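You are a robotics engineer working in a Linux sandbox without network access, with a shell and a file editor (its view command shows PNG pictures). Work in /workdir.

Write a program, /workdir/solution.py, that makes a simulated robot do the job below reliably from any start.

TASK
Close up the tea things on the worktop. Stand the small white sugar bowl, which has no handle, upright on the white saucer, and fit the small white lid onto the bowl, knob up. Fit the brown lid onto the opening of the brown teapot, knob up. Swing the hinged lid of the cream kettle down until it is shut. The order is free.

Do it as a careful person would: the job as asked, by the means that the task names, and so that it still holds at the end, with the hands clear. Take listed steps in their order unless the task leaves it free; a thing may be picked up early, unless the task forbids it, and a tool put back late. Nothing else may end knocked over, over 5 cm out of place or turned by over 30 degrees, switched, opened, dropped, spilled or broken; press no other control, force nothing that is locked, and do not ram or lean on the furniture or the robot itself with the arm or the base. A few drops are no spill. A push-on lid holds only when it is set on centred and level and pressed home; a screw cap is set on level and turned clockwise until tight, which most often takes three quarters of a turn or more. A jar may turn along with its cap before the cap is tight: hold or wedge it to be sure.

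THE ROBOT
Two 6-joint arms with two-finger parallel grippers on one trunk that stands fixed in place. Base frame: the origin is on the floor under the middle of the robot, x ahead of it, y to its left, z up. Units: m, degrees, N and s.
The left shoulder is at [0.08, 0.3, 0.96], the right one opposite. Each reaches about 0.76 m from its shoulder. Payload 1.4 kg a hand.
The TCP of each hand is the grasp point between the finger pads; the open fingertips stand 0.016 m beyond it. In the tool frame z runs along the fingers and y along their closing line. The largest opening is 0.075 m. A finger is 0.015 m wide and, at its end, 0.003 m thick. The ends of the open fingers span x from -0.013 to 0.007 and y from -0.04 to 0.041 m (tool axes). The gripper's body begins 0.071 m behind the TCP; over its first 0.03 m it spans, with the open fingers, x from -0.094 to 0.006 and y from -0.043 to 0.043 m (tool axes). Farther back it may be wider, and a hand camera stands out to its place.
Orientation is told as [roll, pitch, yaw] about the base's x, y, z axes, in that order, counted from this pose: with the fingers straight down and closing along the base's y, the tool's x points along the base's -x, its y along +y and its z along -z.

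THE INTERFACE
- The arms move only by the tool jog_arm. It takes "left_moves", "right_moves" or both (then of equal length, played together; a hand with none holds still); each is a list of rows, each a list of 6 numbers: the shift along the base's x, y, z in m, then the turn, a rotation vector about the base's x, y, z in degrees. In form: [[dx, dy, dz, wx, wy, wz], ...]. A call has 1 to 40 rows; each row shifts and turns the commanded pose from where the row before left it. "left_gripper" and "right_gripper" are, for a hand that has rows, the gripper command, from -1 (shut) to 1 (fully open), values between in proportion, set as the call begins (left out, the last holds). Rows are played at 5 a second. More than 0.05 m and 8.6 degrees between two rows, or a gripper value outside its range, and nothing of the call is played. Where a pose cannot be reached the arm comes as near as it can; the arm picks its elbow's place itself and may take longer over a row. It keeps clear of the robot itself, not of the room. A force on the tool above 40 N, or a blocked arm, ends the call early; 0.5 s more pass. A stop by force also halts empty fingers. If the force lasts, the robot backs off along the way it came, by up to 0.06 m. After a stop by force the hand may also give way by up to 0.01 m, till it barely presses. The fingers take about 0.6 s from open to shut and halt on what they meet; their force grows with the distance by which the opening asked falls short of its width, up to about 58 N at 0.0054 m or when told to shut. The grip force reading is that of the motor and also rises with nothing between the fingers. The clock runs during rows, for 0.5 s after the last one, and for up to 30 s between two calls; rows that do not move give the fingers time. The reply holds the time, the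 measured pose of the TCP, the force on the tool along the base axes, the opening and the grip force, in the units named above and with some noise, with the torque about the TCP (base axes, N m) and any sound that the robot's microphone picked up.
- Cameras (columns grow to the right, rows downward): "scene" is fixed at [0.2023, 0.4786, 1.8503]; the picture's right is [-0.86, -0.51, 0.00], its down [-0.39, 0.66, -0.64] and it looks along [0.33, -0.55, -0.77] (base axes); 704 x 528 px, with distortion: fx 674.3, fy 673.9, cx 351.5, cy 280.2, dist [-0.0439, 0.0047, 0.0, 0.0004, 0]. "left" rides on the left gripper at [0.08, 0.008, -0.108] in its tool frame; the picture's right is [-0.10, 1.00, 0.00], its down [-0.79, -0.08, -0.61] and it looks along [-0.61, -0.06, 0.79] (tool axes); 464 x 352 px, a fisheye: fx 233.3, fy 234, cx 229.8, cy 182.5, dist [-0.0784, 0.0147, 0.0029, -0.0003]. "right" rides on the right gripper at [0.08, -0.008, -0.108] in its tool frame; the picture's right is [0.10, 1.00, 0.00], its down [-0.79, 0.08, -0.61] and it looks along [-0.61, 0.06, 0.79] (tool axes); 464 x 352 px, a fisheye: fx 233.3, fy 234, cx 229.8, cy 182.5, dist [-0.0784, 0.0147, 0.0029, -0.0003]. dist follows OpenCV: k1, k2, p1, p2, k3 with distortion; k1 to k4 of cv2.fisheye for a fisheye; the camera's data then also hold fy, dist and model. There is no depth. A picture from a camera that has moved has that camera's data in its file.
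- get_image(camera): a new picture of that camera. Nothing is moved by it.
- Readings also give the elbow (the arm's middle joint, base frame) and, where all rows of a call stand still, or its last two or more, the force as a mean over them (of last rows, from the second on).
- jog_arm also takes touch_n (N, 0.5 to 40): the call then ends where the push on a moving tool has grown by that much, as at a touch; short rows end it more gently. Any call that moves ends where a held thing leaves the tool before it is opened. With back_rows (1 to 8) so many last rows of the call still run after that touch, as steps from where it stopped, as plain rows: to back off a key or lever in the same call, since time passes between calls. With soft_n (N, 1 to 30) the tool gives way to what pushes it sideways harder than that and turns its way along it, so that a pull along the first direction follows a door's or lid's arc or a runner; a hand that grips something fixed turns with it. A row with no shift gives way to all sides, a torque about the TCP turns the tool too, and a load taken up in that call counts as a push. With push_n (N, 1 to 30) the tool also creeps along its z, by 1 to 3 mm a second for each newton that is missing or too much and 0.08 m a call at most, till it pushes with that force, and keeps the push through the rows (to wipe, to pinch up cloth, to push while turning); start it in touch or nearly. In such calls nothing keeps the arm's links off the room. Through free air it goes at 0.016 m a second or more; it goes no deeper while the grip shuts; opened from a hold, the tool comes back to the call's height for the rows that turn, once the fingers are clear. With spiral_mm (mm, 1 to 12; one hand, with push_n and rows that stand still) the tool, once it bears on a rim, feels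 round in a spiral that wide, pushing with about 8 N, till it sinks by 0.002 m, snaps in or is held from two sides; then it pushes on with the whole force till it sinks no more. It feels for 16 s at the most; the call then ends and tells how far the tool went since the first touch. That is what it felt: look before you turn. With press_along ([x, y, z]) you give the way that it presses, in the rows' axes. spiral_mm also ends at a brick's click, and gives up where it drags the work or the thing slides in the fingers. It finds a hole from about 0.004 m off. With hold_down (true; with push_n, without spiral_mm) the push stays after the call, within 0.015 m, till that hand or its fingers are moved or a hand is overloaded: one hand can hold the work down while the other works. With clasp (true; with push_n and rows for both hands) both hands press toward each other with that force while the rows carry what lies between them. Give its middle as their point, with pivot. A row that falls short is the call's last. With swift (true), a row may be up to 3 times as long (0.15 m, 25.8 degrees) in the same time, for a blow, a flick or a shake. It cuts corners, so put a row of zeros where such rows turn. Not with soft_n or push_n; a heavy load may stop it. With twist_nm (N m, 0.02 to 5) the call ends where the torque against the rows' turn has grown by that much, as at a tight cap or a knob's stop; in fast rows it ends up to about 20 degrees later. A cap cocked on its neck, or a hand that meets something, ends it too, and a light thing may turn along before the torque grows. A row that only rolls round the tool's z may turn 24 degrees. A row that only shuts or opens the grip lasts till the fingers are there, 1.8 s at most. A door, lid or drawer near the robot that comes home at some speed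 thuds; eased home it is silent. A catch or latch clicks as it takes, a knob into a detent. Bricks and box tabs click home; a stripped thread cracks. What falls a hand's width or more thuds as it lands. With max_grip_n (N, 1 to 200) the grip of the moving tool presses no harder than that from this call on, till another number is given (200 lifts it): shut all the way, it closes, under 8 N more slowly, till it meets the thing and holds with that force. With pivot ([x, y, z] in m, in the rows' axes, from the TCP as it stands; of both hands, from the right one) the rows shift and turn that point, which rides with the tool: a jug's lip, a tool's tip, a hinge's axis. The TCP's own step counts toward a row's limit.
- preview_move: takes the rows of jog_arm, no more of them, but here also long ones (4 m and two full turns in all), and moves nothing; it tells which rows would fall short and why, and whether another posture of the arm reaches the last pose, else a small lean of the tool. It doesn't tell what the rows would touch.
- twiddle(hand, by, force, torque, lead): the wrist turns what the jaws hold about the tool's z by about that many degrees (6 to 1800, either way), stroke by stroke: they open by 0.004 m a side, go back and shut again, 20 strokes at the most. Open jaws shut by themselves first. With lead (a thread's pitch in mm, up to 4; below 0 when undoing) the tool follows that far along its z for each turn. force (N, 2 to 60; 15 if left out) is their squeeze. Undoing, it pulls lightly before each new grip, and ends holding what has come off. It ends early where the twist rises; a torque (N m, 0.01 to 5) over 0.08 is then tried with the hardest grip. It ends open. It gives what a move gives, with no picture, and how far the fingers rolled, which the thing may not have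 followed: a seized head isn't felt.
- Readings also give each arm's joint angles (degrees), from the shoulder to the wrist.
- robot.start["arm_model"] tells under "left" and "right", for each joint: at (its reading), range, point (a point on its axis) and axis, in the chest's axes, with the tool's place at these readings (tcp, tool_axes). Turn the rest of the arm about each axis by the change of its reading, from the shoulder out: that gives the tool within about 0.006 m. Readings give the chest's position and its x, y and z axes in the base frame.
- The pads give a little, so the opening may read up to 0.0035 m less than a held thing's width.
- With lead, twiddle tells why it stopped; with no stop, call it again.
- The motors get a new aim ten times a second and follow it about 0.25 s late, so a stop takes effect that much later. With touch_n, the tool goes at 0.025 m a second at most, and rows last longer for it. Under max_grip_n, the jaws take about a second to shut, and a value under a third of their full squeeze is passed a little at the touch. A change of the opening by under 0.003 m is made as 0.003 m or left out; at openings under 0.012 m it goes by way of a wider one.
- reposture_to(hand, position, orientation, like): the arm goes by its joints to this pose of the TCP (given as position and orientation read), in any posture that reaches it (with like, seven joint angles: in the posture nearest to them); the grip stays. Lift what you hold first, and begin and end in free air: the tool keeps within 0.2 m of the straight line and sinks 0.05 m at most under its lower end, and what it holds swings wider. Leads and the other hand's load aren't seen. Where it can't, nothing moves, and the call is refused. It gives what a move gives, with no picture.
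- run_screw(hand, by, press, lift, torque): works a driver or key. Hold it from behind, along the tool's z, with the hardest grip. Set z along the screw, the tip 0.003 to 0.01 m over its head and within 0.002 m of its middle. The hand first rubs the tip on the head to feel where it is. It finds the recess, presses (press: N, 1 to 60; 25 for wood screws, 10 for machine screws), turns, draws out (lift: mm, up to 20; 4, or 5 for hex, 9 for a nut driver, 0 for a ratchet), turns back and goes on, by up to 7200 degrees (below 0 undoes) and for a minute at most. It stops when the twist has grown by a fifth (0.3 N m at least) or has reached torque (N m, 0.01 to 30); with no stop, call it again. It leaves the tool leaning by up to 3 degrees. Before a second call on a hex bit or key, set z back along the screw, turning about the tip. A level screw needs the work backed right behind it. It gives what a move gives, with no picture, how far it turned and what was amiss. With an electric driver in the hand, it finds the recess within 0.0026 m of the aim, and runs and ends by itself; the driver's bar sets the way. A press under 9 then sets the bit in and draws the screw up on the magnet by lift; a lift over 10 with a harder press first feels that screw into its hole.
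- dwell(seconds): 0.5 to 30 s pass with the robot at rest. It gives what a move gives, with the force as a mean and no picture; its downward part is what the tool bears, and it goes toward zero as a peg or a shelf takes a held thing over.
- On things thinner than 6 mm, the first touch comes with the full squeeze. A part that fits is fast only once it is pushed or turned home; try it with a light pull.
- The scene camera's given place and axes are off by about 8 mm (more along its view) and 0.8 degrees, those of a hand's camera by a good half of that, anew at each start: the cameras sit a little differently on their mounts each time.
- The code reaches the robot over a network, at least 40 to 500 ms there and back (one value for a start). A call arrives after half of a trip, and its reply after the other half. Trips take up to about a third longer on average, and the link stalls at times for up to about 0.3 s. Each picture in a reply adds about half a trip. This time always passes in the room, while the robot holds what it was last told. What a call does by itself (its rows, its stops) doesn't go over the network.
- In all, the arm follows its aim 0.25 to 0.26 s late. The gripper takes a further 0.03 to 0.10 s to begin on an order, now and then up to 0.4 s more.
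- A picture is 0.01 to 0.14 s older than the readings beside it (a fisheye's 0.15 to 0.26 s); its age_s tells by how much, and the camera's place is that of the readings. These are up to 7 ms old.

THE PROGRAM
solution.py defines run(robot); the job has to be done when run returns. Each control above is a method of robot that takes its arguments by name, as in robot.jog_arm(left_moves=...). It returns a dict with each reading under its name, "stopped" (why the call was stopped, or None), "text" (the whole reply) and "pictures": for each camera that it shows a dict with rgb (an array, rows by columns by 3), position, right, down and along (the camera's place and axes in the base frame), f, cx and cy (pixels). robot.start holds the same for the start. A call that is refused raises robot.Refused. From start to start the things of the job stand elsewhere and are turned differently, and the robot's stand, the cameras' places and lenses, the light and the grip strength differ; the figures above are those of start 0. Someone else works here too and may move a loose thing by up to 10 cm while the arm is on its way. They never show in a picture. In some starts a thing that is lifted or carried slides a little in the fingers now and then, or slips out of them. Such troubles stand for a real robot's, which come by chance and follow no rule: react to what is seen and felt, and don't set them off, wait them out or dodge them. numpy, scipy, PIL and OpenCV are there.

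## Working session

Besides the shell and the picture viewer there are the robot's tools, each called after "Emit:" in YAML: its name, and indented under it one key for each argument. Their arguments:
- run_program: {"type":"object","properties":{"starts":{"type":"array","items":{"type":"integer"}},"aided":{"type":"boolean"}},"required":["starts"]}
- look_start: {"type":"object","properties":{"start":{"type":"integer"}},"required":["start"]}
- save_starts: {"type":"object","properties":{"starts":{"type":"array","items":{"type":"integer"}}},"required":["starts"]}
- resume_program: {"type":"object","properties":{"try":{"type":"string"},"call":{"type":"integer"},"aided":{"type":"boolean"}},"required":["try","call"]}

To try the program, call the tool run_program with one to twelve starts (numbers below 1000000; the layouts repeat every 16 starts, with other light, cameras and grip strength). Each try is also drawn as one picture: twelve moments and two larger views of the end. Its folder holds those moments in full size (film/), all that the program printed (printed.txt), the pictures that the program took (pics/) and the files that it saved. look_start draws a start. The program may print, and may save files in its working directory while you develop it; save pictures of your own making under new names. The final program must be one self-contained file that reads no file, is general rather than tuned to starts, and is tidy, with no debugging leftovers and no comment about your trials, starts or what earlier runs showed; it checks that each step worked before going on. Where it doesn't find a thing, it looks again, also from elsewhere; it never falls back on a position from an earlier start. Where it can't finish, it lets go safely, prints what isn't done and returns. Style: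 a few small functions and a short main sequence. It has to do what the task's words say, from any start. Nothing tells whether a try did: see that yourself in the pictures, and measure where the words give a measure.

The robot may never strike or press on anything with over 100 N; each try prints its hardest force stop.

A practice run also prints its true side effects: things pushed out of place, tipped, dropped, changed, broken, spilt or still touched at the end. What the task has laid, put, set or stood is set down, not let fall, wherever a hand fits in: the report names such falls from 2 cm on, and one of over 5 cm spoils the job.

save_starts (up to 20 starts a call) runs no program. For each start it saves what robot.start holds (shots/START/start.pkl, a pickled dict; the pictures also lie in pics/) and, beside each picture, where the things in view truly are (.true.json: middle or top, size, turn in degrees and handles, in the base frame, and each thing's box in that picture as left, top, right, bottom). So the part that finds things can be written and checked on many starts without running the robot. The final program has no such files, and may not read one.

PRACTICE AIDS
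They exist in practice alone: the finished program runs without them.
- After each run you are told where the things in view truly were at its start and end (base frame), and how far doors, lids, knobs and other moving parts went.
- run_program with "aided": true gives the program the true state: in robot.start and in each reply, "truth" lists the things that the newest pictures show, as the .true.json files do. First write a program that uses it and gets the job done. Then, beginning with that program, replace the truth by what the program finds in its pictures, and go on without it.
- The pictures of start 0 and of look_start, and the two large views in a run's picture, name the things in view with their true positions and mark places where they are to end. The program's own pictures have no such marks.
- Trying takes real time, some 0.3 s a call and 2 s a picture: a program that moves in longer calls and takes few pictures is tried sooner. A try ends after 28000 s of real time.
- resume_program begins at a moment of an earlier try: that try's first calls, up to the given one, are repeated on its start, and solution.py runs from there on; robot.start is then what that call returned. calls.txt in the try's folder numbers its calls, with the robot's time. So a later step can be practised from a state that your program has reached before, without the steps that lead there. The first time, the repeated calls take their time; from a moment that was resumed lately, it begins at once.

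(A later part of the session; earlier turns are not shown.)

Emit:
run_program:
  starts: [1016,1017,1018,1019,1020,1021,1022,1023]

```text
start 1016: the program ran to its end; ended at 563 s after 271 calls; force stops 0; side effects: none; picture: runs/033_start1016/film.png
truly, at the start (base frame, m): sugar bowl middle [0.55, 0.08, 0.942], turned 90.0 degrees; saucer middle [0.401, -0.1, 0.919], turned -2.0 degrees; sugar bowl lid middle [0.449, 0.04, 0.928], turned 180.0 degrees; teapot lid middle [0.399, -0.254, 0.93], turned -43.0 degrees; teapot middle [0.645, -0.182, 0.969], turned -154.0 degrees; kettle lid middle [0.699, 0.103, 1.166], turned to 81.8 degrees (shut 0.0, open 82.0); sponge middle [0.478, 0.19, 0.926]; top pantry counter drawer middle [0.575, -0.119, 0.778], slid to 0.0 (shut 0.0, open 0.475); mug middle [0.85, -0.182, 0.957], turned 90.0 degrees; kettle middle [0.7, 0.081, 1.008], turned 90.0 degrees; second pantry counter drawer middle [0.575, -0.119, 0.634], slid to 0.0 (shut 0.0, open 0.475)
truly, at the end (base frame, m): sugar bowl middle [0.401, -0.101, 0.947], turned 74.0 degrees; saucer middle [0.401, -0.1, 0.919], turned -2.0 degrees; sugar bowl lid middle [0.4, -0.102, 0.991], turned 159.0 degrees; teapot lid middle [0.642, -0.182, 1.039], turned -39.0 degrees; teapot middle [0.645, -0.182, 0.969], turned -154.0 degrees; kettle lid middle [0.699, 0.053, 1.109], turned to -0.0 degrees (shut 0.0, open 82.0); sponge middle [0.478, 0.19, 0.926]
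truly, parts that move: kettle lid turns from 0 (shut) to 82 (open) degrees: 81.8 at the start, 0 to 81.8 on the way, -0 at the end; top pantry counter drawer slides from 0 (shut) to 475 (open) mm: 0 at the start, 0 to 0 on the way, 0 at the end; second pantry counter drawer slides from 0 (shut) to 475 (open) mm: 0 at the start, 0 to 0 on the way, 0 at the end; kettle switch turns from 0 (shut) to 14 (open) degrees: 0 at the start, 0 to 0 on the way, 0 at the end
All done.

start 1017: the program ran to its end; ended at 611 s after 298 calls; force stops 0; side effects: none; picture: runs/033_start1017/film.png
truly, at the start (base frame, m): sugar bowl middle [0.557, 0.001, 0.942], turned -88.0 degrees; saucer middle [0.402, -0.112, 0.919], turned -11.0 degrees; sugar bowl lid middle [0.43, 0.02, 0.928], turned 90.0 degrees; teapot lid middle [0.413, -0.332, 0.93], turned 119.0 degrees; teapot middle [0.633, -0.236, 0.969], turned 109.0 degrees; kettle lid middle [0.699, 0.053, 1.166], turned to 81.8 degrees (shut 0.0, open 82.0); top pantry counter drawer middle [0.575, -0.169, 0.778], slid to 0.0 (shut 0.0, open 0.475); mug middle [0.85, -0.232, 0.957], turned 90.0 degrees; kettle middle [0.7, 0.031, 1.008], turned 90.0 degrees; sponge middle [0.478, 0.14, 0.926]; second pantry counter drawer middle [0.575, -0.169, 0.634], slid to 0.0 (shut 0.0, open 0.475)
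truly, at the end (base frame, m): sugar bowl middle [0.402, -0.112, 0.947], turned -113.0 degrees; saucer middle [0.402, -0.112, 0.919], turned -11.0 degrees; sugar bowl lid middle [0.402, -0.112, 0.991], turned 77.0 degrees; teapot lid middle [0.631, -0.236, 1.039], turned 130.0 degrees; teapot middle [0.633, -0.236, 0.969], turned 109.0 degrees; kettle lid middle [0.697, 0.004, 1.109], turned to -0.0 degrees (shut 0.0, open 82.0); sponge middle [0.478, 0.14, 0.926]
truly, parts that move: kettle lid turns from 0 (shut) to 82 (open) degrees: 81.8 at the start, -0 to 81.8 on the way, -0 at the end; top pantry counter drawer slides from 0 (shut) to 475 (open) mm: 0 at the start, 0 to 0 on the way, 0 at the end; second pantry counter drawer slides from 0 (shut) to 475 (open) mm: 0 at the start, 0 to 0 on the way, 0 at the end; kettle switch turns from 0 (shut) to 14 (open) degrees: 0 at the start, 0 to 0 on the way, 0 at the end
Setback in put_on: stopped in row 8 (left hand): the held thing left the tool; the commanded pose is now the measured one
All done.

start 1018: the program ran to its end; ended at 467 s after 255 calls; force stops 0; side effects: none; picture: runs/033_start1018/film.png
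truly, at the start (base frame, m): sugar bowl middle [0.548, 0.057, 0.942], turned -14.0 degrees; saucer middle [0.401, -0.062, 0.919], turned -95.0 degrees; sugar bowl lid middle [0.43, 0.07, 0.928], turned 90.0 degrees; teapot lid middle [0.368, -0.227, 0.93], turned -96.0 degrees; teapot middle [0.665, -0.217, 0.969], turned -54.0 degrees; kettle lid middle [0.699, 0.103, 1.166], turned to 81.8 degrees (shut 0.0, open 82.0); sponge middle [0.478, 0.19, 0.926]; top pantry counter drawer middle [0.575, -0.119, 0.778], slid to 0.0 (shut 0.0, open 0.475); mug middle [0.85, -0.182, 0.957], turned 90.0 degrees; kettle middle [0.7, 0.081, 1.008], turned 90.0 degrees; second pantry counter drawer middle [0.575, -0.119, 0.634], slid to 0.0 (shut 0.0, open 0.475)
truly, at the end (base frame, m): sugar bowl middle [0.4, -0.062, 0.947], turned -23.0 degrees; saucer middle [0.401, -0.062, 0.919], turned -95.0 degrees; sugar bowl lid middle [0.399, -0.063, 0.991], turned 77.0 degrees; teapot lid middle [0.669, -0.219, 1.039], turned -101.0 degrees; teapot middle [0.665, -0.217, 0.969], turned -53.0 degrees; kettle lid middle [0.698, 0.054, 1.109], turned to -0.0 degrees (shut 0.0, open 82.0); sponge middle [0.478, 0.19, 0.926]
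truly, parts that move: kettle lid turns from 0 (shut) to 82 (open) degrees: 81.8 at the start, -0 to 81.8 on the way, -0 at the end; top pantry counter drawer slides from 0 (shut) to 475 (open) mm: 0 at the start, 0 to 0 on the way, 0 at the end; second pantry counter drawer slides from 0 (shut) to 475 (open) mm: 0 at the start, 0 to 0 on the way, 0 at the end; kettle switch turns from 0 (shut) to 14 (open) degrees: 0 at the start, 0 to 0 on the way, 0 at the end
All done.

start 1019: the program ran to its end; ended at 467 s after 247 calls; force stops 0; side effects: none; picture: runs/033_start1019/film.png
truly, at the start (base frame, m): sugar bowl middle [0.6, 0.08, 0.942], turned 90.0 degrees; saucer middle [0.47, -0.06, 0.919], turned 90.0 degrees; sugar bowl lid middle [0.415, 0.177, 0.928], turned -21.0 degrees; teapot lid middle [0.42, -0.259, 0.93], turned -157.0 degrees; teapot middle [0.644, -0.254, 0.969], turned -174.0 degrees; kettle lid middle [0.749, 0.103, 1.166], turned to 81.8 degrees (shut 0.0, open 82.0); sponge middle [0.528, 0.19, 0.926]; top pantry counter drawer middle [0.625, -0.119, 0.778], slid to 0.0 (shut 0.0, open 0.475); second pantry counter drawer middle [0.625, -0.119, 0.634], slid to 0.0 (shut 0.0, open 0.475)
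truly, at the end (base frame, m): sugar bowl middle [0.47, -0.061, 0.947], turned 88.0 degrees; saucer middle [0.47, -0.06, 0.919], turned 90.0 degrees; sugar bowl lid middle [0.47, -0.062, 0.991], turned -44.0 degrees; teapot lid middle [0.641, -0.255, 1.039], turned -160.0 degrees; teapot middle [0.644, -0.254, 0.969], turned -174.0 degrees; kettle lid middle [0.75, 0.053, 1.109], turned to -0.0 degrees (shut 0.0, open 82.0)
truly, parts that move: kettle lid turns from 0 (shut) to 82 (open) degrees: 81.8 at the start, 0 to 81.8 on the way, -0 at the end; top pantry counter drawer slides from 0 (shut) to 475 (open) mm: 0 at the start, 0 to 0 on the way, 0 at the end; second pantry counter drawer slides from 0 (shut) to 475 (open) mm: 0 at the start, 0 to 0 on the way, 0 at the end; kettle switch turns from 0 (shut) to 14 (open) degrees: 0 at the start, 0 to 0 on the way, 0 at the end
All done.

start 1020: the program ran to its end; ended at 502 s after 276 calls; force stops 0; side effects: none; picture: runs/033_start1020/film.png
truly, at the start (base frame, m): sugar bowl middle [0.55, 0.08, 0.942], turned 90.0 degrees; saucer middle [0.397, -0.087, 0.919], turned -111.0 degrees; sugar bowl lid middle [0.379, 0.124, 0.928], turned 84.0 degrees; teapot lid middle [0.37, -0.292, 0.93], turned -69.0 degrees; teapot middle [0.653, -0.269, 0.969], turned -173.0 degrees; kettle lid middle [0.699, 0.103, 1.166], turned to 81.8 degrees (shut 0.0, open 82.0); top pantry counter drawer middle [0.575, -0.119, 0.778], slid to 0.0 (shut 0.0, open 0.475); sponge middle [0.478, 0.19, 0.926]; mug middle [0.85, -0.182, 0.957], turned 90.0 degrees; kettle middle [0.7, 0.081, 1.008], turned 90.0 degrees
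truly, at the end (base frame, m): sugar bowl middle [0.396, -0.087, 0.947], turned 73.0 degrees; saucer middle [0.397, -0.087, 0.919], turned -111.0 degrees; sugar bowl lid middle [0.395, -0.087, 0.991], turned 55.0 degrees; teapot lid middle [0.649, -0.269, 1.039], turned -71.0 degrees; teapot middle [0.653, -0.269, 0.969], turned -173.0 degrees; kettle lid middle [0.698, 0.053, 1.109], turned to -0.0 degrees (shut 0.0, open 82.0); sponge middle [0.478, 0.19, 0.926]
truly, parts that move: kettle lid turns from 0 (shut) to 82 (open) degrees: 81.8 at the start, 0 to 81.8 on the way, -0 at the end; top pantry counter drawer slides from 0 (shut) to 475 (open) mm: 0 at the start, 0 to 0 on the way, 0 at the end; kettle switch turns from 0 (shut) to 14 (open) degrees: 0 at the start, 0 to 0 on the way, 0 at the end; second pantry counter drawer slides from 0 (shut) to 475 (open) mm: 0 at the start, 0 to 0 on the way, 0 at the end
All done.

start 1021: the program ran to its end; ended at 445 s after 275 calls; force stops 0; side effects: none; picture: runs/033_start1021/film.png
truly, at the start (base frame, m): sugar bowl middle [0.546, -0.02, 0.942], turned 75.0 degrees; saucer middle [0.401, -0.06, 0.919], turned -172.0 degrees; sugar bowl lid middle [0.37, 0.111, 0.928], turned -31.0 degrees; teapot lid middle [0.394, -0.245, 0.93], turned 174.0 degrees; teapot middle [0.655, -0.258, 0.969], turned 164.0 degrees; kettle lid middle [0.699, 0.103, 1.166], turned to 81.8 degrees (shut 0.0, open 82.0); top pantry counter drawer middle [0.575, -0.119, 0.778], slid to 0.0 (shut 0.0, open 0.475); sponge middle [0.478, 0.19, 0.926]; mug middle [0.85, -0.182, 0.957], turned 90.0 degrees; kettle middle [0.7, 0.081, 1.008], turned 90.0 degrees
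truly, at the end (base frame, m): sugar bowl middle [0.401, -0.06, 0.947], turned 68.0 degrees; saucer middle [0.401, -0.06, 0.919], turned -172.0 degrees; sugar bowl lid middle [0.402, -0.06, 0.991], turned -46.0 degrees; teapot lid middle [0.653, -0.257, 1.039], turned 169.0 degrees; teapot middle [0.655, -0.258, 0.969], turned 164.0 degrees; kettle lid middle [0.698, 0.054, 1.109], turned to -0.0 degrees (shut 0.0, open 82.0); sponge middle [0.478, 0.19, 0.926]
truly, parts that move: kettle lid turns from 0 (shut) to 82 (open) degrees: 81.8 at the start, 0 to 81.8 on the way, -0 at the end; top pantry counter drawer slides from 0 (shut) to 475 (open) mm: 0 at the start, 0 to 0 on the way, 0 at the end; kettle switch turns from 0 (shut) to 14 (open) degrees: 0 at the start, 0 to 0 on the way, 0 at the end; second pantry counter drawer slides from 0 (shut) to 475 (open) mm: 0 at the start, 0 to 0 on the way, 0 at the end
All done.

start 1022: the program ran to its end; ended at 481 s after 302 calls; force stops 0; side effects: none; picture: runs/033_start1022/film.png
truly, at the start (base frame, m): sugar bowl middle [0.531, -0.024, 0.942], turned -91.0 degrees; saucer middle [0.408, -0.194, 0.919], turned 14.0 degrees; sugar bowl lid middle [0.43, -0.03, 0.928], turned 90.0 degrees; teapot lid middle [0.369, -0.443, 0.93], turned 21.0 degrees; teapot middle [0.668, -0.348, 0.969], turned -56.0 degrees; kettle lid middle [0.699, 0.003, 1.166], turned to 81.8 degrees (shut 0.0, open 82.0); sponge middle [0.478, 0.09, 0.926]
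truly, at the end (base frame, m): sugar bowl middle [0.409, -0.193, 0.947], turned -112.0 degrees; saucer middle [0.408, -0.194, 0.919], turned 14.0 degrees; sugar bowl lid middle [0.41, -0.193, 0.991], turned 70.0 degrees; teapot lid middle [0.671, -0.352, 1.039], turned 40.0 degrees; teapot middle [0.668, -0.348, 0.969], turned -56.0 degrees; kettle lid middle [0.698, -0.046, 1.109], turned to -0.0 degrees (shut 0.0, open 82.0); top pantry counter drawer middle [0.575, -0.219, 0.778], slid to 0.0 (shut 0.0, open 0.475)
truly, parts that move: kettle lid turns from 0 (shut) to 82 (open) degrees: 81.8 at the start, 0 to 81.8 on the way, -0 at the end; top pantry counter drawer slides from 0 (shut) to 475 (open) mm: 0 at the start, 0 to 0 on the way, 0 at the end; kettle switch turns from 0 (shut) to 14 (open) degrees: 0 at the start, 0 to 0 on the way, 0 at the end; second pantry counter drawer slides from 0 (shut) to 475 (open) mm: 0 at the start, 0 to 0 on the way, 0 at the end
All done.

start 1023: the program ran to its end; ended at 598 s after 351 calls; force stops 0; side effects: none; picture: runs/033_start1023/film.png
truly, at the start (base frame, m): sugar bowl middle [0.55, 0.08, 0.942], turned 90.0 degrees; saucer middle [0.4, -0.086, 0.919], turned 5.0 degrees; sugar bowl lid middle [0.446, 0.067, 0.928], turned -4.0 degrees; teapot lid middle [0.371, -0.291, 0.93], turned -41.0 degrees; teapot middle [0.646, -0.153, 0.969], turned -161.0 degrees; kettle lid middle [0.699, 0.103, 1.166], turned to 81.8 degrees (shut 0.0, open 82.0); top pantry counter drawer middle [0.575, -0.119, 0.778], slid to 0.0 (shut 0.0, open 0.475); mug middle [0.85, -0.182, 0.957], turned 90.0 degrees; sponge middle [0.478, 0.19, 0.926]; kettle middle [0.7, 0.081, 1.008], turned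 90.0 degrees; second pantry counter drawer middle [0.575, -0.119, 0.634], slid to 0.0 (shut 0.0, open 0.475)
truly, at the end (base frame, m): sugar bowl middle [0.398, -0.086, 0.947], turned 75.0 degrees; saucer middle [0.4, -0.086, 0.919], turned 5.0 degrees; sugar bowl lid middle [0.398, -0.087, 0.991], turned -21.0 degrees; teapot lid middle [0.629, -0.16, 1.039], turned -31.0 degrees; teapot middle [0.629, -0.159, 0.969], turned -164.0 degrees; kettle lid middle [0.701, 0.053, 1.109], turned to -0.0 degrees (shut 0.0, open 82.0); sponge middle [0.478, 0.19, 0.926]
truly, parts that move: kettle lid turns from 0 (shut) to 82 (open) degrees: 81.8 at the start, 0 to 81.8 on the way, -0 at the end; top pantry counter drawer slides from 0 (shut) to 475 (open) mm: 0 at the start, 0 to 0 on the way, 0 at the end; second pantry counter drawer slides from 0 (shut) to 475 (open) mm: 0 at the start, 0 to 0 on the way, 0 at the end; kettle switch turns from 0 (shut) to 14 (open) degrees: 0 at the start, 0 to 0 on the way, 0 at the end
All done.
```

```bash
cd /workdir && md5sum solution.py final_v1.py.txt && python ends.py 033 && ls runs | tail -20 && ls runs/033_start1023 && cat runs/033_start1023/printed.txt
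```

```text
e6eee21ebad901e5b2de672aaf204cd9  solution.py
e6eee21ebad901e5b2de672aaf204cd9  final_v1.py.txt
030_start16
030_start19
030_start21
031_start19
032_start1008
032_start1009
032_start1010
032_start1011
032_start1012
032_start1013
032_start1014
032_start1015
033_start1016
033_start1017
033_start1018
033_start1019
033_start1020
033_start1021
033_start1022
033_start1023
calls.txt
film
film.png
pics
printed.txt
solution.py
All done.
```

View /workdir/v/a.png

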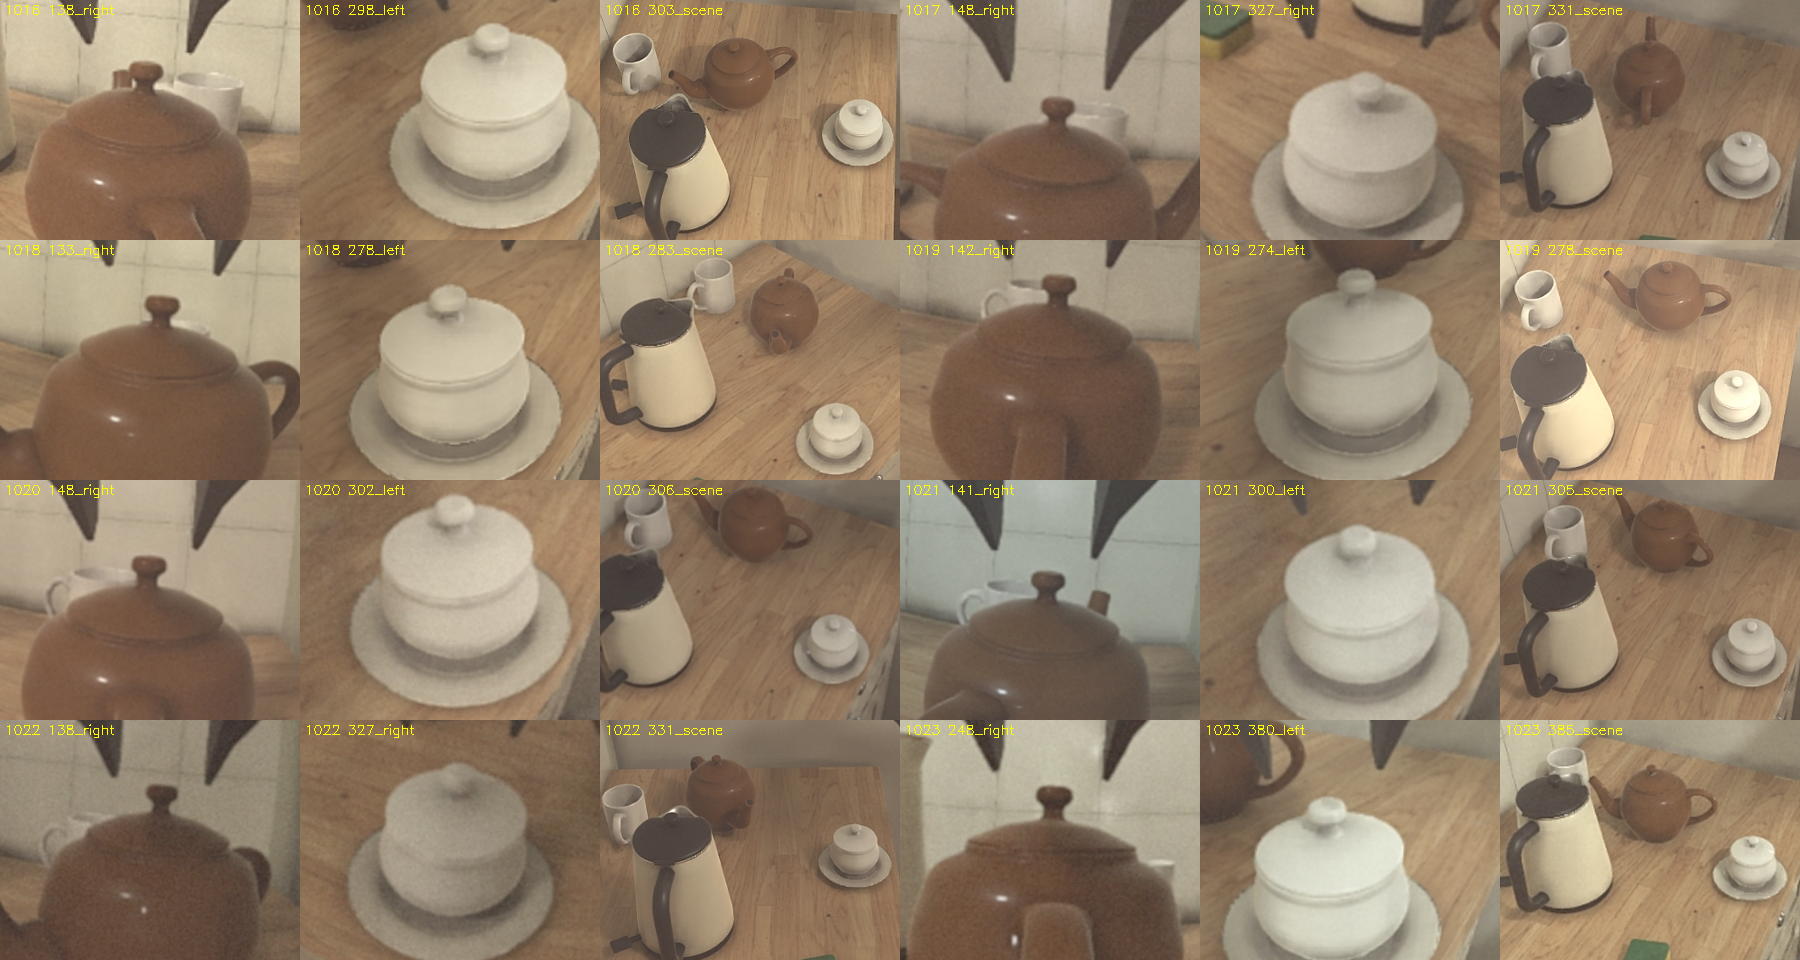

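View /workdir/runs/033_start1023/film.png

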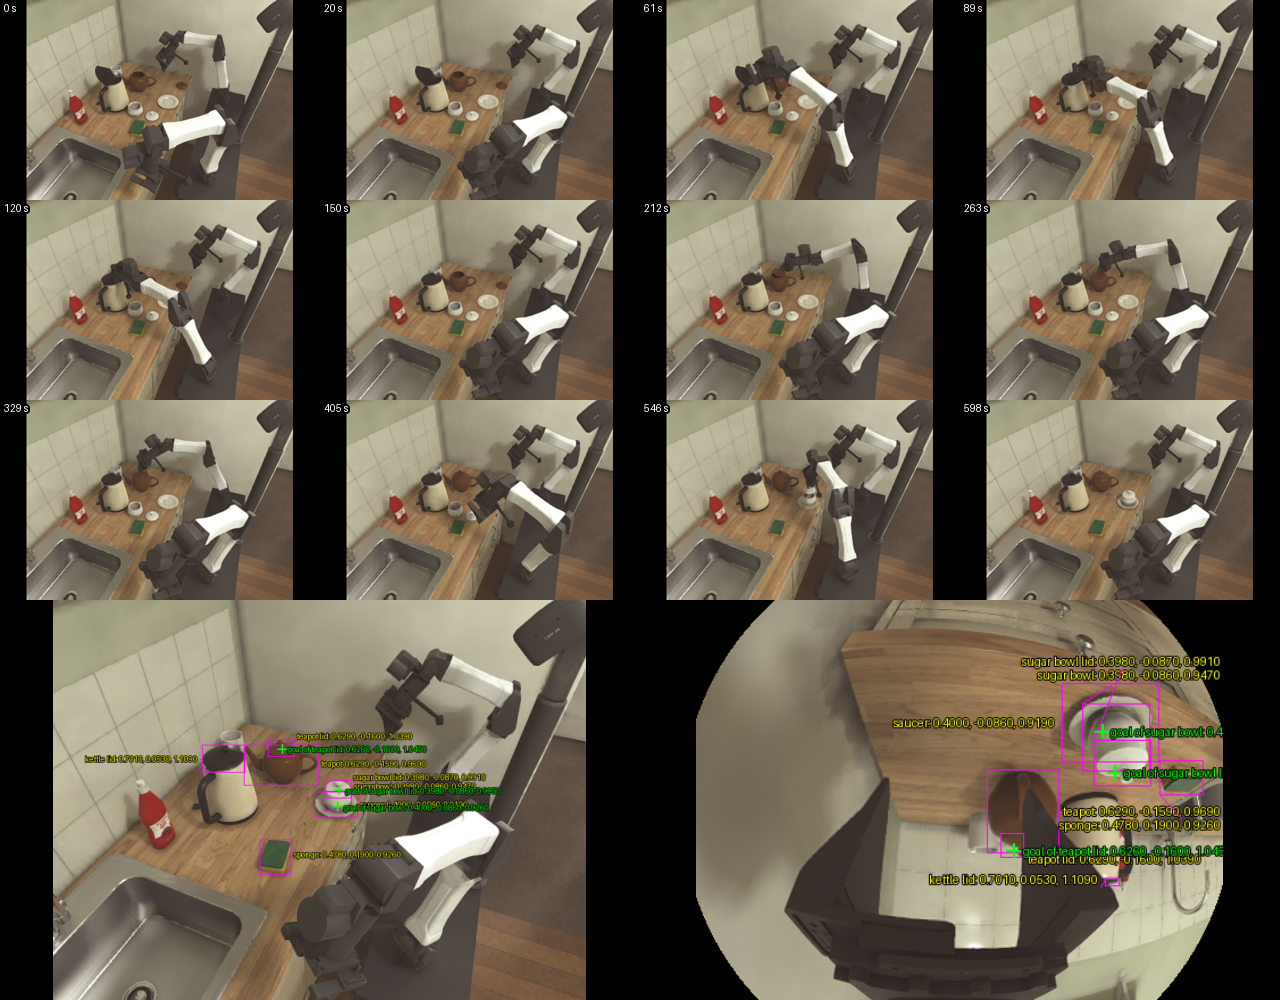

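```bash
cd /workdir && cut -c1-200 runs/033_start1023/calls.txt | head -360; ls runs/033_start1023/pics | grep -c png
```

```text
1 3.8 s jog_arm
2 7.3 s jog_arm
3 7.4 s get_image
4 14.0 s jog_arm
5 14.9 s jog_arm
6 15.0 s get_image
7 20.1 s jog_arm
8 22.4 s jog_arm
9 23.2 s jog_arm
10 23.4 s get_image
11 26.0 s jog_arm
12 31.3 s jog_arm
13 32.2 s jog_arm
14 32.3 s get_image
15 37.8 s jog_arm
16 41.1 s jog_arm
17 42.0 s jog_arm
18 42.1 s get_image
19 45.6 s jog_arm
20 53.1 s jog_arm
21 56.9 s jog_arm
22 57.8 s jog_arm
23 57.9 s get_image
24 60.6 s jog_arm
25 61.4 s jog_arm
26 61.6 s get_image
27 63.7 s jog_arm
28 66.2 s jog_arm
29 75.0 s jog_arm
30 77.8 s jog_arm
31 79.9 s jog_arm
32 82.9 s jog_arm
33 83.8 s jog_arm
34 83.9 s get_image
35 88.9 s jog_arm
36 89.7 s jog_arm
37 89.9 s get_image
38 92.2 s jog_arm
39 93.1 s jog_arm
40 93.2 s get_image
41 97.2 s jog_arm
42 98.1 s jog_arm
43 98.2 s get_image
44 102.8 s jog_arm
45 104.5 s jog_arm
46 109.7 s jog_arm
47 115.0 s jog_arm
48 120.5 s jog_arm
49 122.1 s jog_arm
50 127.6 s jog_arm
51 129.0 s jog_arm
52 137.7 s jog_arm
53 139.3 s jog_arm
54 139.5 s get_image
55 144.2 s jog_arm
56 145.0 s jog_arm
57 145.2 s get_image
58 149.9 s jog_arm
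59 152.0 s jog_arm
60 152.9 s jog_arm
61 153.0 s get_image
62 155.6 s jog_arm
63 158.3 s jog_arm
64 159.2 s jog_arm
65 159.3 s get_image
66 161.3 s jog_arm
67 165.1 s jog_arm
68 165.9 s jog_arm
69 166.1 s get_image
70 170.1 s jog_arm
71 170.9 s jog_arm
72 171.1 s get_image
73 173.7 s jog_arm
74 174.6 s jog_arm
75 174.7 s get_image
76 177.1 s jog_arm
77 178.0 s jog_arm
78 178.1 s get_image
79 180.2 s jog_arm
80 181.0 s jog_arm
81 181.2 s get_image
82 183.1 s jog_arm
83 184.0 s jog_arm
84 184.1 s get_image
85 189.5 s jog_arm
86 190.4 s jog_arm
87 190.5 s get_image
88 199.0 s jog_arm
89 199.8 s jog_arm
90 200.0 s get_image
91 201.5 s jog_arm
92 201.6 s get_image
93 204.7 s jog_arm
94 205.5 s jog_arm
95 205.7 s get_image
96 207.8 s jog_arm
97 208.6 s jog_arm
98 208.8 s get_image
99 211.4 s jog_arm
100 212.3 s jog_arm
101 212.4 s get_image
102 215.3 s jog_arm
103 216.2 s jog_arm
104 216.3 s get_image
105 219.0 s jog_arm
106 219.9 s jog_arm
107 220.0 s get_image
108 222.7 s jog_arm
109 223.6 s jog_arm
110 223.7 s get_image
111 227.2 s jog_arm
112 228.0 s jog_arm
113 228.2 s get_image
114 230.4 s jog_arm
115 231.3 s jog_arm
116 231.4 s get_image
117 233.5 s jog_arm
118 234.4 s jog_arm
119 234.5 s get_image
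120 236.1 s jog_arm
121 236.3 s get_image
122 244.9 s jog_arm
123 245.8 s jog_arm
124 245.9 s get_image
125 248.4 s jog_arm
126 249.2 s jog_arm
127 249.4 s get_image
128 252.3 s jog_arm
129 253.1 s jog_arm
130 253.3 s get_image
131 255.7 s jog_arm
132 256.5 s jog_arm
133 256.7 s get_image
134 259.9 s jog_arm
135 260.8 s jog_arm
136 260.9 s get_image
137 263.4 s jog_arm
138 264.2 s jog_arm
139 264.4 s get_image
140 271.1 s jog_arm
141 271.9 s jog_arm
142 272.1 s get_image
143 275.4 s jog_arm
144 278.0 s jog_arm
145 278.9 s jog_arm
146 279.0 s get_image
147 282.1 s jog_arm
148 282.9 s jog_arm
149 283.1 s get_image
150 285.9 s jog_arm
151 291.0 s jog_arm
152 292.6 s jog_arm
153 292.8 s get_image
154 297.5 s jog_arm
155 298.4 s jog_arm
156 298.5 s get_image
157 303.4 s jog_arm
158 305.6 s jog_arm
159 306.5 s jog_arm
160 306.6 s get_image
161 309.2 s jog_arm
162 312.0 s jog_arm
163 312.9 s jog_arm
164 313.0 s get_image
165 315.3 s jog_arm
166 319.7 s jog_arm
167 320.6 s jog_arm
168 320.7 s get_image
169 324.3 s jog_arm
170 325.2 s jog_arm
171 325.3 s get_image
172 329.0 s jog_arm
173 329.8 s jog_arm
174 330.0 s get_image
175 332.1 s jog_arm
176 332.9 s jog_arm
177 333.1 s get_image
178 335.2 s jog_arm
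179 336.1 s jog_arm
180 336.2 s get_image
181 339.0 s jog_arm
182 339.8 s jog_arm
183 340.0 s get_image
184 342.3 s jog_arm
185 343.2 s jog_arm
186 343.3 s get_image
187 345.4 s jog_arm
188 346.3 s jog_arm
189 346.4 s get_image
190 350.0 s jog_arm
191 350.8 s jog_arm
192 351.0 s get_image
193 352.9 s jog_arm
194 353.8 s jog_arm
195 353.9 s get_image
196 355.2 s jog_arm
197 355.3 s get_image
198 358.1 s jog_arm
199 359.0 s jog_arm
200 359.1 s get_image
201 361.4 s jog_arm
202 362.3 s jog_arm
203 362.4 s get_image
204 365.4 s jog_arm
205 366.2 s jog_arm
206 366.4 s get_image
207 368.4 s jog_arm
208 370.8 s jog_arm
209 371.7 s jog_arm
210 371.8 s get_image
211 374.3 s jog_arm
212 375.2 s jog_arm
213 375.4 s get_image
214 377.1 s jog_arm
215 382.8 s jog_arm
216 384.4 s jog_arm
217 384.6 s get_image
218 389.3 s jog_arm
219 390.1 s jog_arm
220 390.3 s get_image
221 395.0 s jog_arm
222 397.3 s jog_arm
223 398.1 s jog_arm
224 398.3 s get_image
225 400.6 s jog_arm
226 405.2 s jog_arm
227 406.1 s jog_arm
228 406.2 s get_image
229 408.2 s jog_arm
230 412.3 s jog_arm
231 413.1 s jog_arm
232 414.0 s jog_arm
233 414.1 s get_image
234 418.2 s jog_arm
235 419.0 s jog_arm
236 419.2 s get_image
237 422.4 s jog_arm
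238 423.3 s jog_arm
239 423.4 s get_image
240 426.4 s jog_arm
241 427.3 s jog_arm
242 427.4 s get_image
243 429.8 s jog_arm
244 430.7 s jog_arm
245 430.8 s get_image
246 432.8 s jog_arm
247 433.7 s jog_arm
248 433.8 s get_image
249 435.6 s jog_arm
250 436.5 s jog_arm
251 436.6 s get_image
252 438.6 s jog_arm
253 439.4 s jog_arm
254 439.6 s get_image
255 442.8 s jog_arm
256 443.6 s jog_arm
257 443.8 s get_image
258 450.2 s jog_arm
259 451.0 s jog_arm
260 451.2 s get_image
261 452.4 s jog_arm
262 452.6 s get_image
263 456.7 s jog_arm
264 457.5 s jog_arm
265 457.6 s get_image
266 459.8 s jog_arm
267 460.7 s jog_arm
268 460.8 s get_image
269 463.7 s jog_arm
270 464.5 s jog_arm
271 464.7 s get_image
272 467.5 s jog_arm
273 468.4 s jog_arm
274 468.5 s get_image
275 470.6 s jog_arm
276 472.9 s jog_arm
277 473.7 s jog_arm
278 473.9 s get_image
279 476.5 s jog_arm
280 477.4 s jog_arm
281 477.5 s get_image
282 479.5 s jog_arm
283 487.6 s jog_arm
284 489.5 s jog_arm
285 489.6 s get_image
286 494.3 s jog_arm
287 495.1 s jog_arm
288 495.3 s get_image
289 500.1 s jog_arm
290 502.4 s jog_arm
291 503.2 s jog_arm
292 503.4 s get_image
293 506.0 s jog_arm
294 510.5 s jog_arm
295 511.4 s jog_arm
296 511.5 s get_image
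297 513.6 s jog_arm
298 516.9 s jog_arm
299 517.7 s jog_arm
300 517.9 s get_image
301 521.4 s jog_arm
302 522.3 s jog_arm
303 522.4 s get_image
304 525.0 s jog_arm
305 525.8 s jog_arm
306 526.0 s get_image
307 528.6 s jog_arm
308 529.4 s jog_arm
309 529.6 s get_image
310 531.6 s jog_arm
311 532.5 s jog_arm
312 532.6 s get_image
313 534.6 s jog_arm
314 535.5 s jog_arm
315 535.6 s get_image
316 539.8 s jog_arm
317 540.7 s jog_arm
318 540.8 s get_image
319 545.8 s jog_arm
320 546.7 s jog_arm
321 546.8 s get_image
322 548.0 s jog_arm
323 548.2 s get_image
324 551.0 s jog_arm
325 551.8 s jog_arm
326 552.0 s get_image
327 555.0 s jog_arm
328 555.9 s jog_arm
329 556.0 s get_image
330 559.5 s jog_arm
331 560.3 s jog_arm
332 560.5 s get_image
333 562.8 s jog_arm
334 565.3 s jog_arm
335 566.1 s jog_arm
336 566.3 s get_image
337 569.0 s jog_arm
338 569.8 s jog_arm
339 570.0 s get_image
340 571.8 s jog_arm
341 579.7 s jog_arm
342 581.5 s jog_arm
343 581.7 s get_image
344 586.4 s jog_arm
345 587.3 s jog_arm
346 587.4 s get_image
347 592.2 s jog_arm
348 594.5 s jog_arm
349 595.4 s jog_arm
350 595.5 s get_image
351 598.1 s jog_arm
108
```

```bash
cd /workdir && ls runs/033_start1023/pics | grep png | tr '\n' ' '; echo; cat p3_hand.py
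```

```text
000_left.png 000_right.png 000_scene.png 004_scene.png 008_left.png 013_right.png 019_left.png 024_right.png 031_left.png 035_left.png 046_left.png 050_left.png 053_left.png 057_left.png 073_scene.png 076_left.png 081_right.png 086_right.png 090_right.png 094_right.png 097_right.png 100_right.png 104_right.png 107_right.png 111_right.png 114_right.png 117_right.png 120_right.png 123_right.png 127_right.png 130_right.png 133_right.png 137_right.png 140_right.png 143_right.png 146_right.png 149_right.png 152_right.png 156_right.png 159_right.png 162_right.png 165_right.png 169_right.png 172_right.png 177_right.png 180_right.png 184_scene.png 187_left.png 191_right.png 196_right.png 200_right.png 203_right.png 207_right.png 210_right.png 213_right.png 216_right.png 219_right.png 223_right.png 226_right.png 229_right.png 231_right.png 234_right.png 237_right.png 241_right.png 245_right.png 248_right.png 252_scene.png 255_left.png 259_right.png 264_left.png 269_left.png 272_left.png 275_left.png 279_left.png 282_left.png 285_left.png 288_left.png 291_left.png 294_left.png 298_left.png 300_left.png 303_left.png 306_left.png 309_left.png 312_left.png 316_left.png 320_left.png 324_scene.png 327_left.png 331_right.png 335_left.png 340_left.png 343_left.png 346_left.png 349_left.png 352_left.png 355_left.png 358_left.png 362_left.png 364_left.png 367_left.png 370_left.png 373_left.png 377_left.png 380_left.png 385_scene.png 388_left.png 392_right.png 


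STILL = [[0.0] * 6]


class Setback(Exception):
    """A step did not go as planned."""


class Hand:
    """Moves one arm to true poses, allowing for the errors and the lag of its joints."""

    FRICTION = np.radians([0.2, 0.35, 0.45, 0.35, 0.1, 0.1])
    STIFFNESS = np.array([75, 75, 75, 10, 10, 10])

    def __init__(self, robot, world, side):
        self.robot, self.world, self.side, self.arm = robot, world, side, world.arms[side]
        self.reading, self.heard_click, self.trail = robot.start, False, []
        self.aim, self.goal, self.offsets, self.lag = self.joints, self.pose(), np.zeros(6), np.zeros(6)

    @property
    def joints(self):
        return self.arm.read_joints(self.reading)

    @property
    def opening(self):
        return self.reading[self.side + "_gripper_width"]

    @property
    def load(self):
        """Name of the thing that this hand is taken to hold, if any."""
        return next((name for name, hold in self.world.held.items() if hold[0] == self.side), None)

    def pose(self):
        """Where the tool truly is."""
        return self.world.true_pose(self.side, self.joints, read_pose(self.reading, self.side))

    def view(self):
        """A picture from the hand's camera, taken once the soft arm has stopped creeping."""
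        for _ in range(4):
            before = read_pose(self.reading, self.side)
            self.jog(STILL)
            self.creep = np.linalg.norm((read_pose(self.reading, self.side) - before)[:3, 3])  # DEV
            if np.linalg.norm((read_pose(self.reading, self.side) - before)[:3, 3]) < 5e-4:
                break
        picture = self.robot.get_image(camera=self.side)["pictures"][self.side]
        return View(self.side, picture, self.joints, self.opening)

    def jog(self, rows, **options):
        """Play rows of jog_arm; returns why they were not played to the end, if so."""
        for first in range(0, len(rows), 40):
            try:
                reply = self.robot.jog_arm(**{self.side + "_moves": rows[first:first + 40]}, **options)
                trouble = reply["stopped"] or ("out of reach" in reply["text"] and "out of reach")
                self.reading, self.heard_click = reply, self.heard_click or "click" in reply["text"]
            except self.robot.Refused as refusal:
                trouble = f"refused: {refusal}"
            if trouble:
                self.aim = self.joints
                return trouble
        return None

    def grip(self, opening):
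        self.jog(STILL * 4, **{self.side + "_gripper": 2 * opening / FULL_OPENING - 1})

    def rows_to(self, joints, step):
        """Rows that take the commanded pose in a straight line to that of these joints.

        They start and end gently, since the soft arm would go on moving long after its motors.
        """
        joints = np.clip(joints, self.arm.low + DEG, self.arm.high - DEG)
        start, end = self.arm.pose(self.aim), self.arm.pose(joints)
        shift, turning = (end - start)[:3, 3], turn_between(start, end)
        angle = max(np.linalg.norm(turning), np.abs(joints - self.aim).max())
        time = np.linspace(0, 1, int(1.3 * max(np.linalg.norm(shift), angle / 4) / step) + 2)
        self.aim = joints
        shares = np.diff(3 * time ** 2 - 2 * time ** 3)
        return np.outer(shares, np.r_[shift, np.degrees(turning)]).tolist()

    def lead(self, joints, force):
        """How far the soft joints must be led ahead for the tool to bear an upward force."""
        return force * self.arm.slopes(joints)[:, 2] / self.STIFFNESS

    def move(self, goals, step, lag=None):
        """Go through true poses in straight lines, so far in each row."""
        solutions = [self.arm.stretch(goal) for goal in goals]
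        if any(joints is None for joints in solutions):
            raise Setback("out of reach")
        self.goal, self.offsets = self.arm.pose(solutions[-1]), self.world.offsets(self.side, goals[-1])
        rows, before = [], self.joints + self.offsets
        for joints in solutions:
            friction = self.FRICTION * np.tanh((joints - before) / DEG)
            expected = friction + self.lead(joints, WEIGHT.get(self.load, 0))
            self.lag, before = expected if lag is None else lag, joints
            rows += self.rows_to(joints - self.offsets + self.lag, step)
        if trouble := self.jog(rows + STILL * 3):
            raise Setback(trouble)

    def travel(self, *goals, step=0.025):
        """Move through free air. Where the arm comes to rest tells where it is truly aimed."""
        self.move(goals, step)
        self.aim = self.aim + 0.6 * (self.joints + self.lag - self.aim)

    def nudge(self, goal):
        """A short, slow move that makes up for how far the last one fell short."""
        error = self.arm.pose(self.joints + self.offsets) @ inverse(self.arm.pose(self.joints))
        now = error @ read_pose(self.reading, self.side)
        short = self.arm.step_toward(self.joints, now, self.goal, 0.02)
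        self.move([goal], 0.005, np.clip(self.lag + 0.8 * short, -3 * DEG, 3 * DEG))

    def press_down(self, joints, force):
        """Bear down for a moment from this posture, and come back to it."""
        lead = self.lead(joints, -force)
        shares = np.r_[np.linspace(0, 1, 11), 1, 1, 1, np.linspace(1, 0, 9)]
        if self.jog([row for share in shares for row in self.rows_to(joints + share * lead, 0.043)]):
            self.jog(self.rows_to(joints, 0.01))
```

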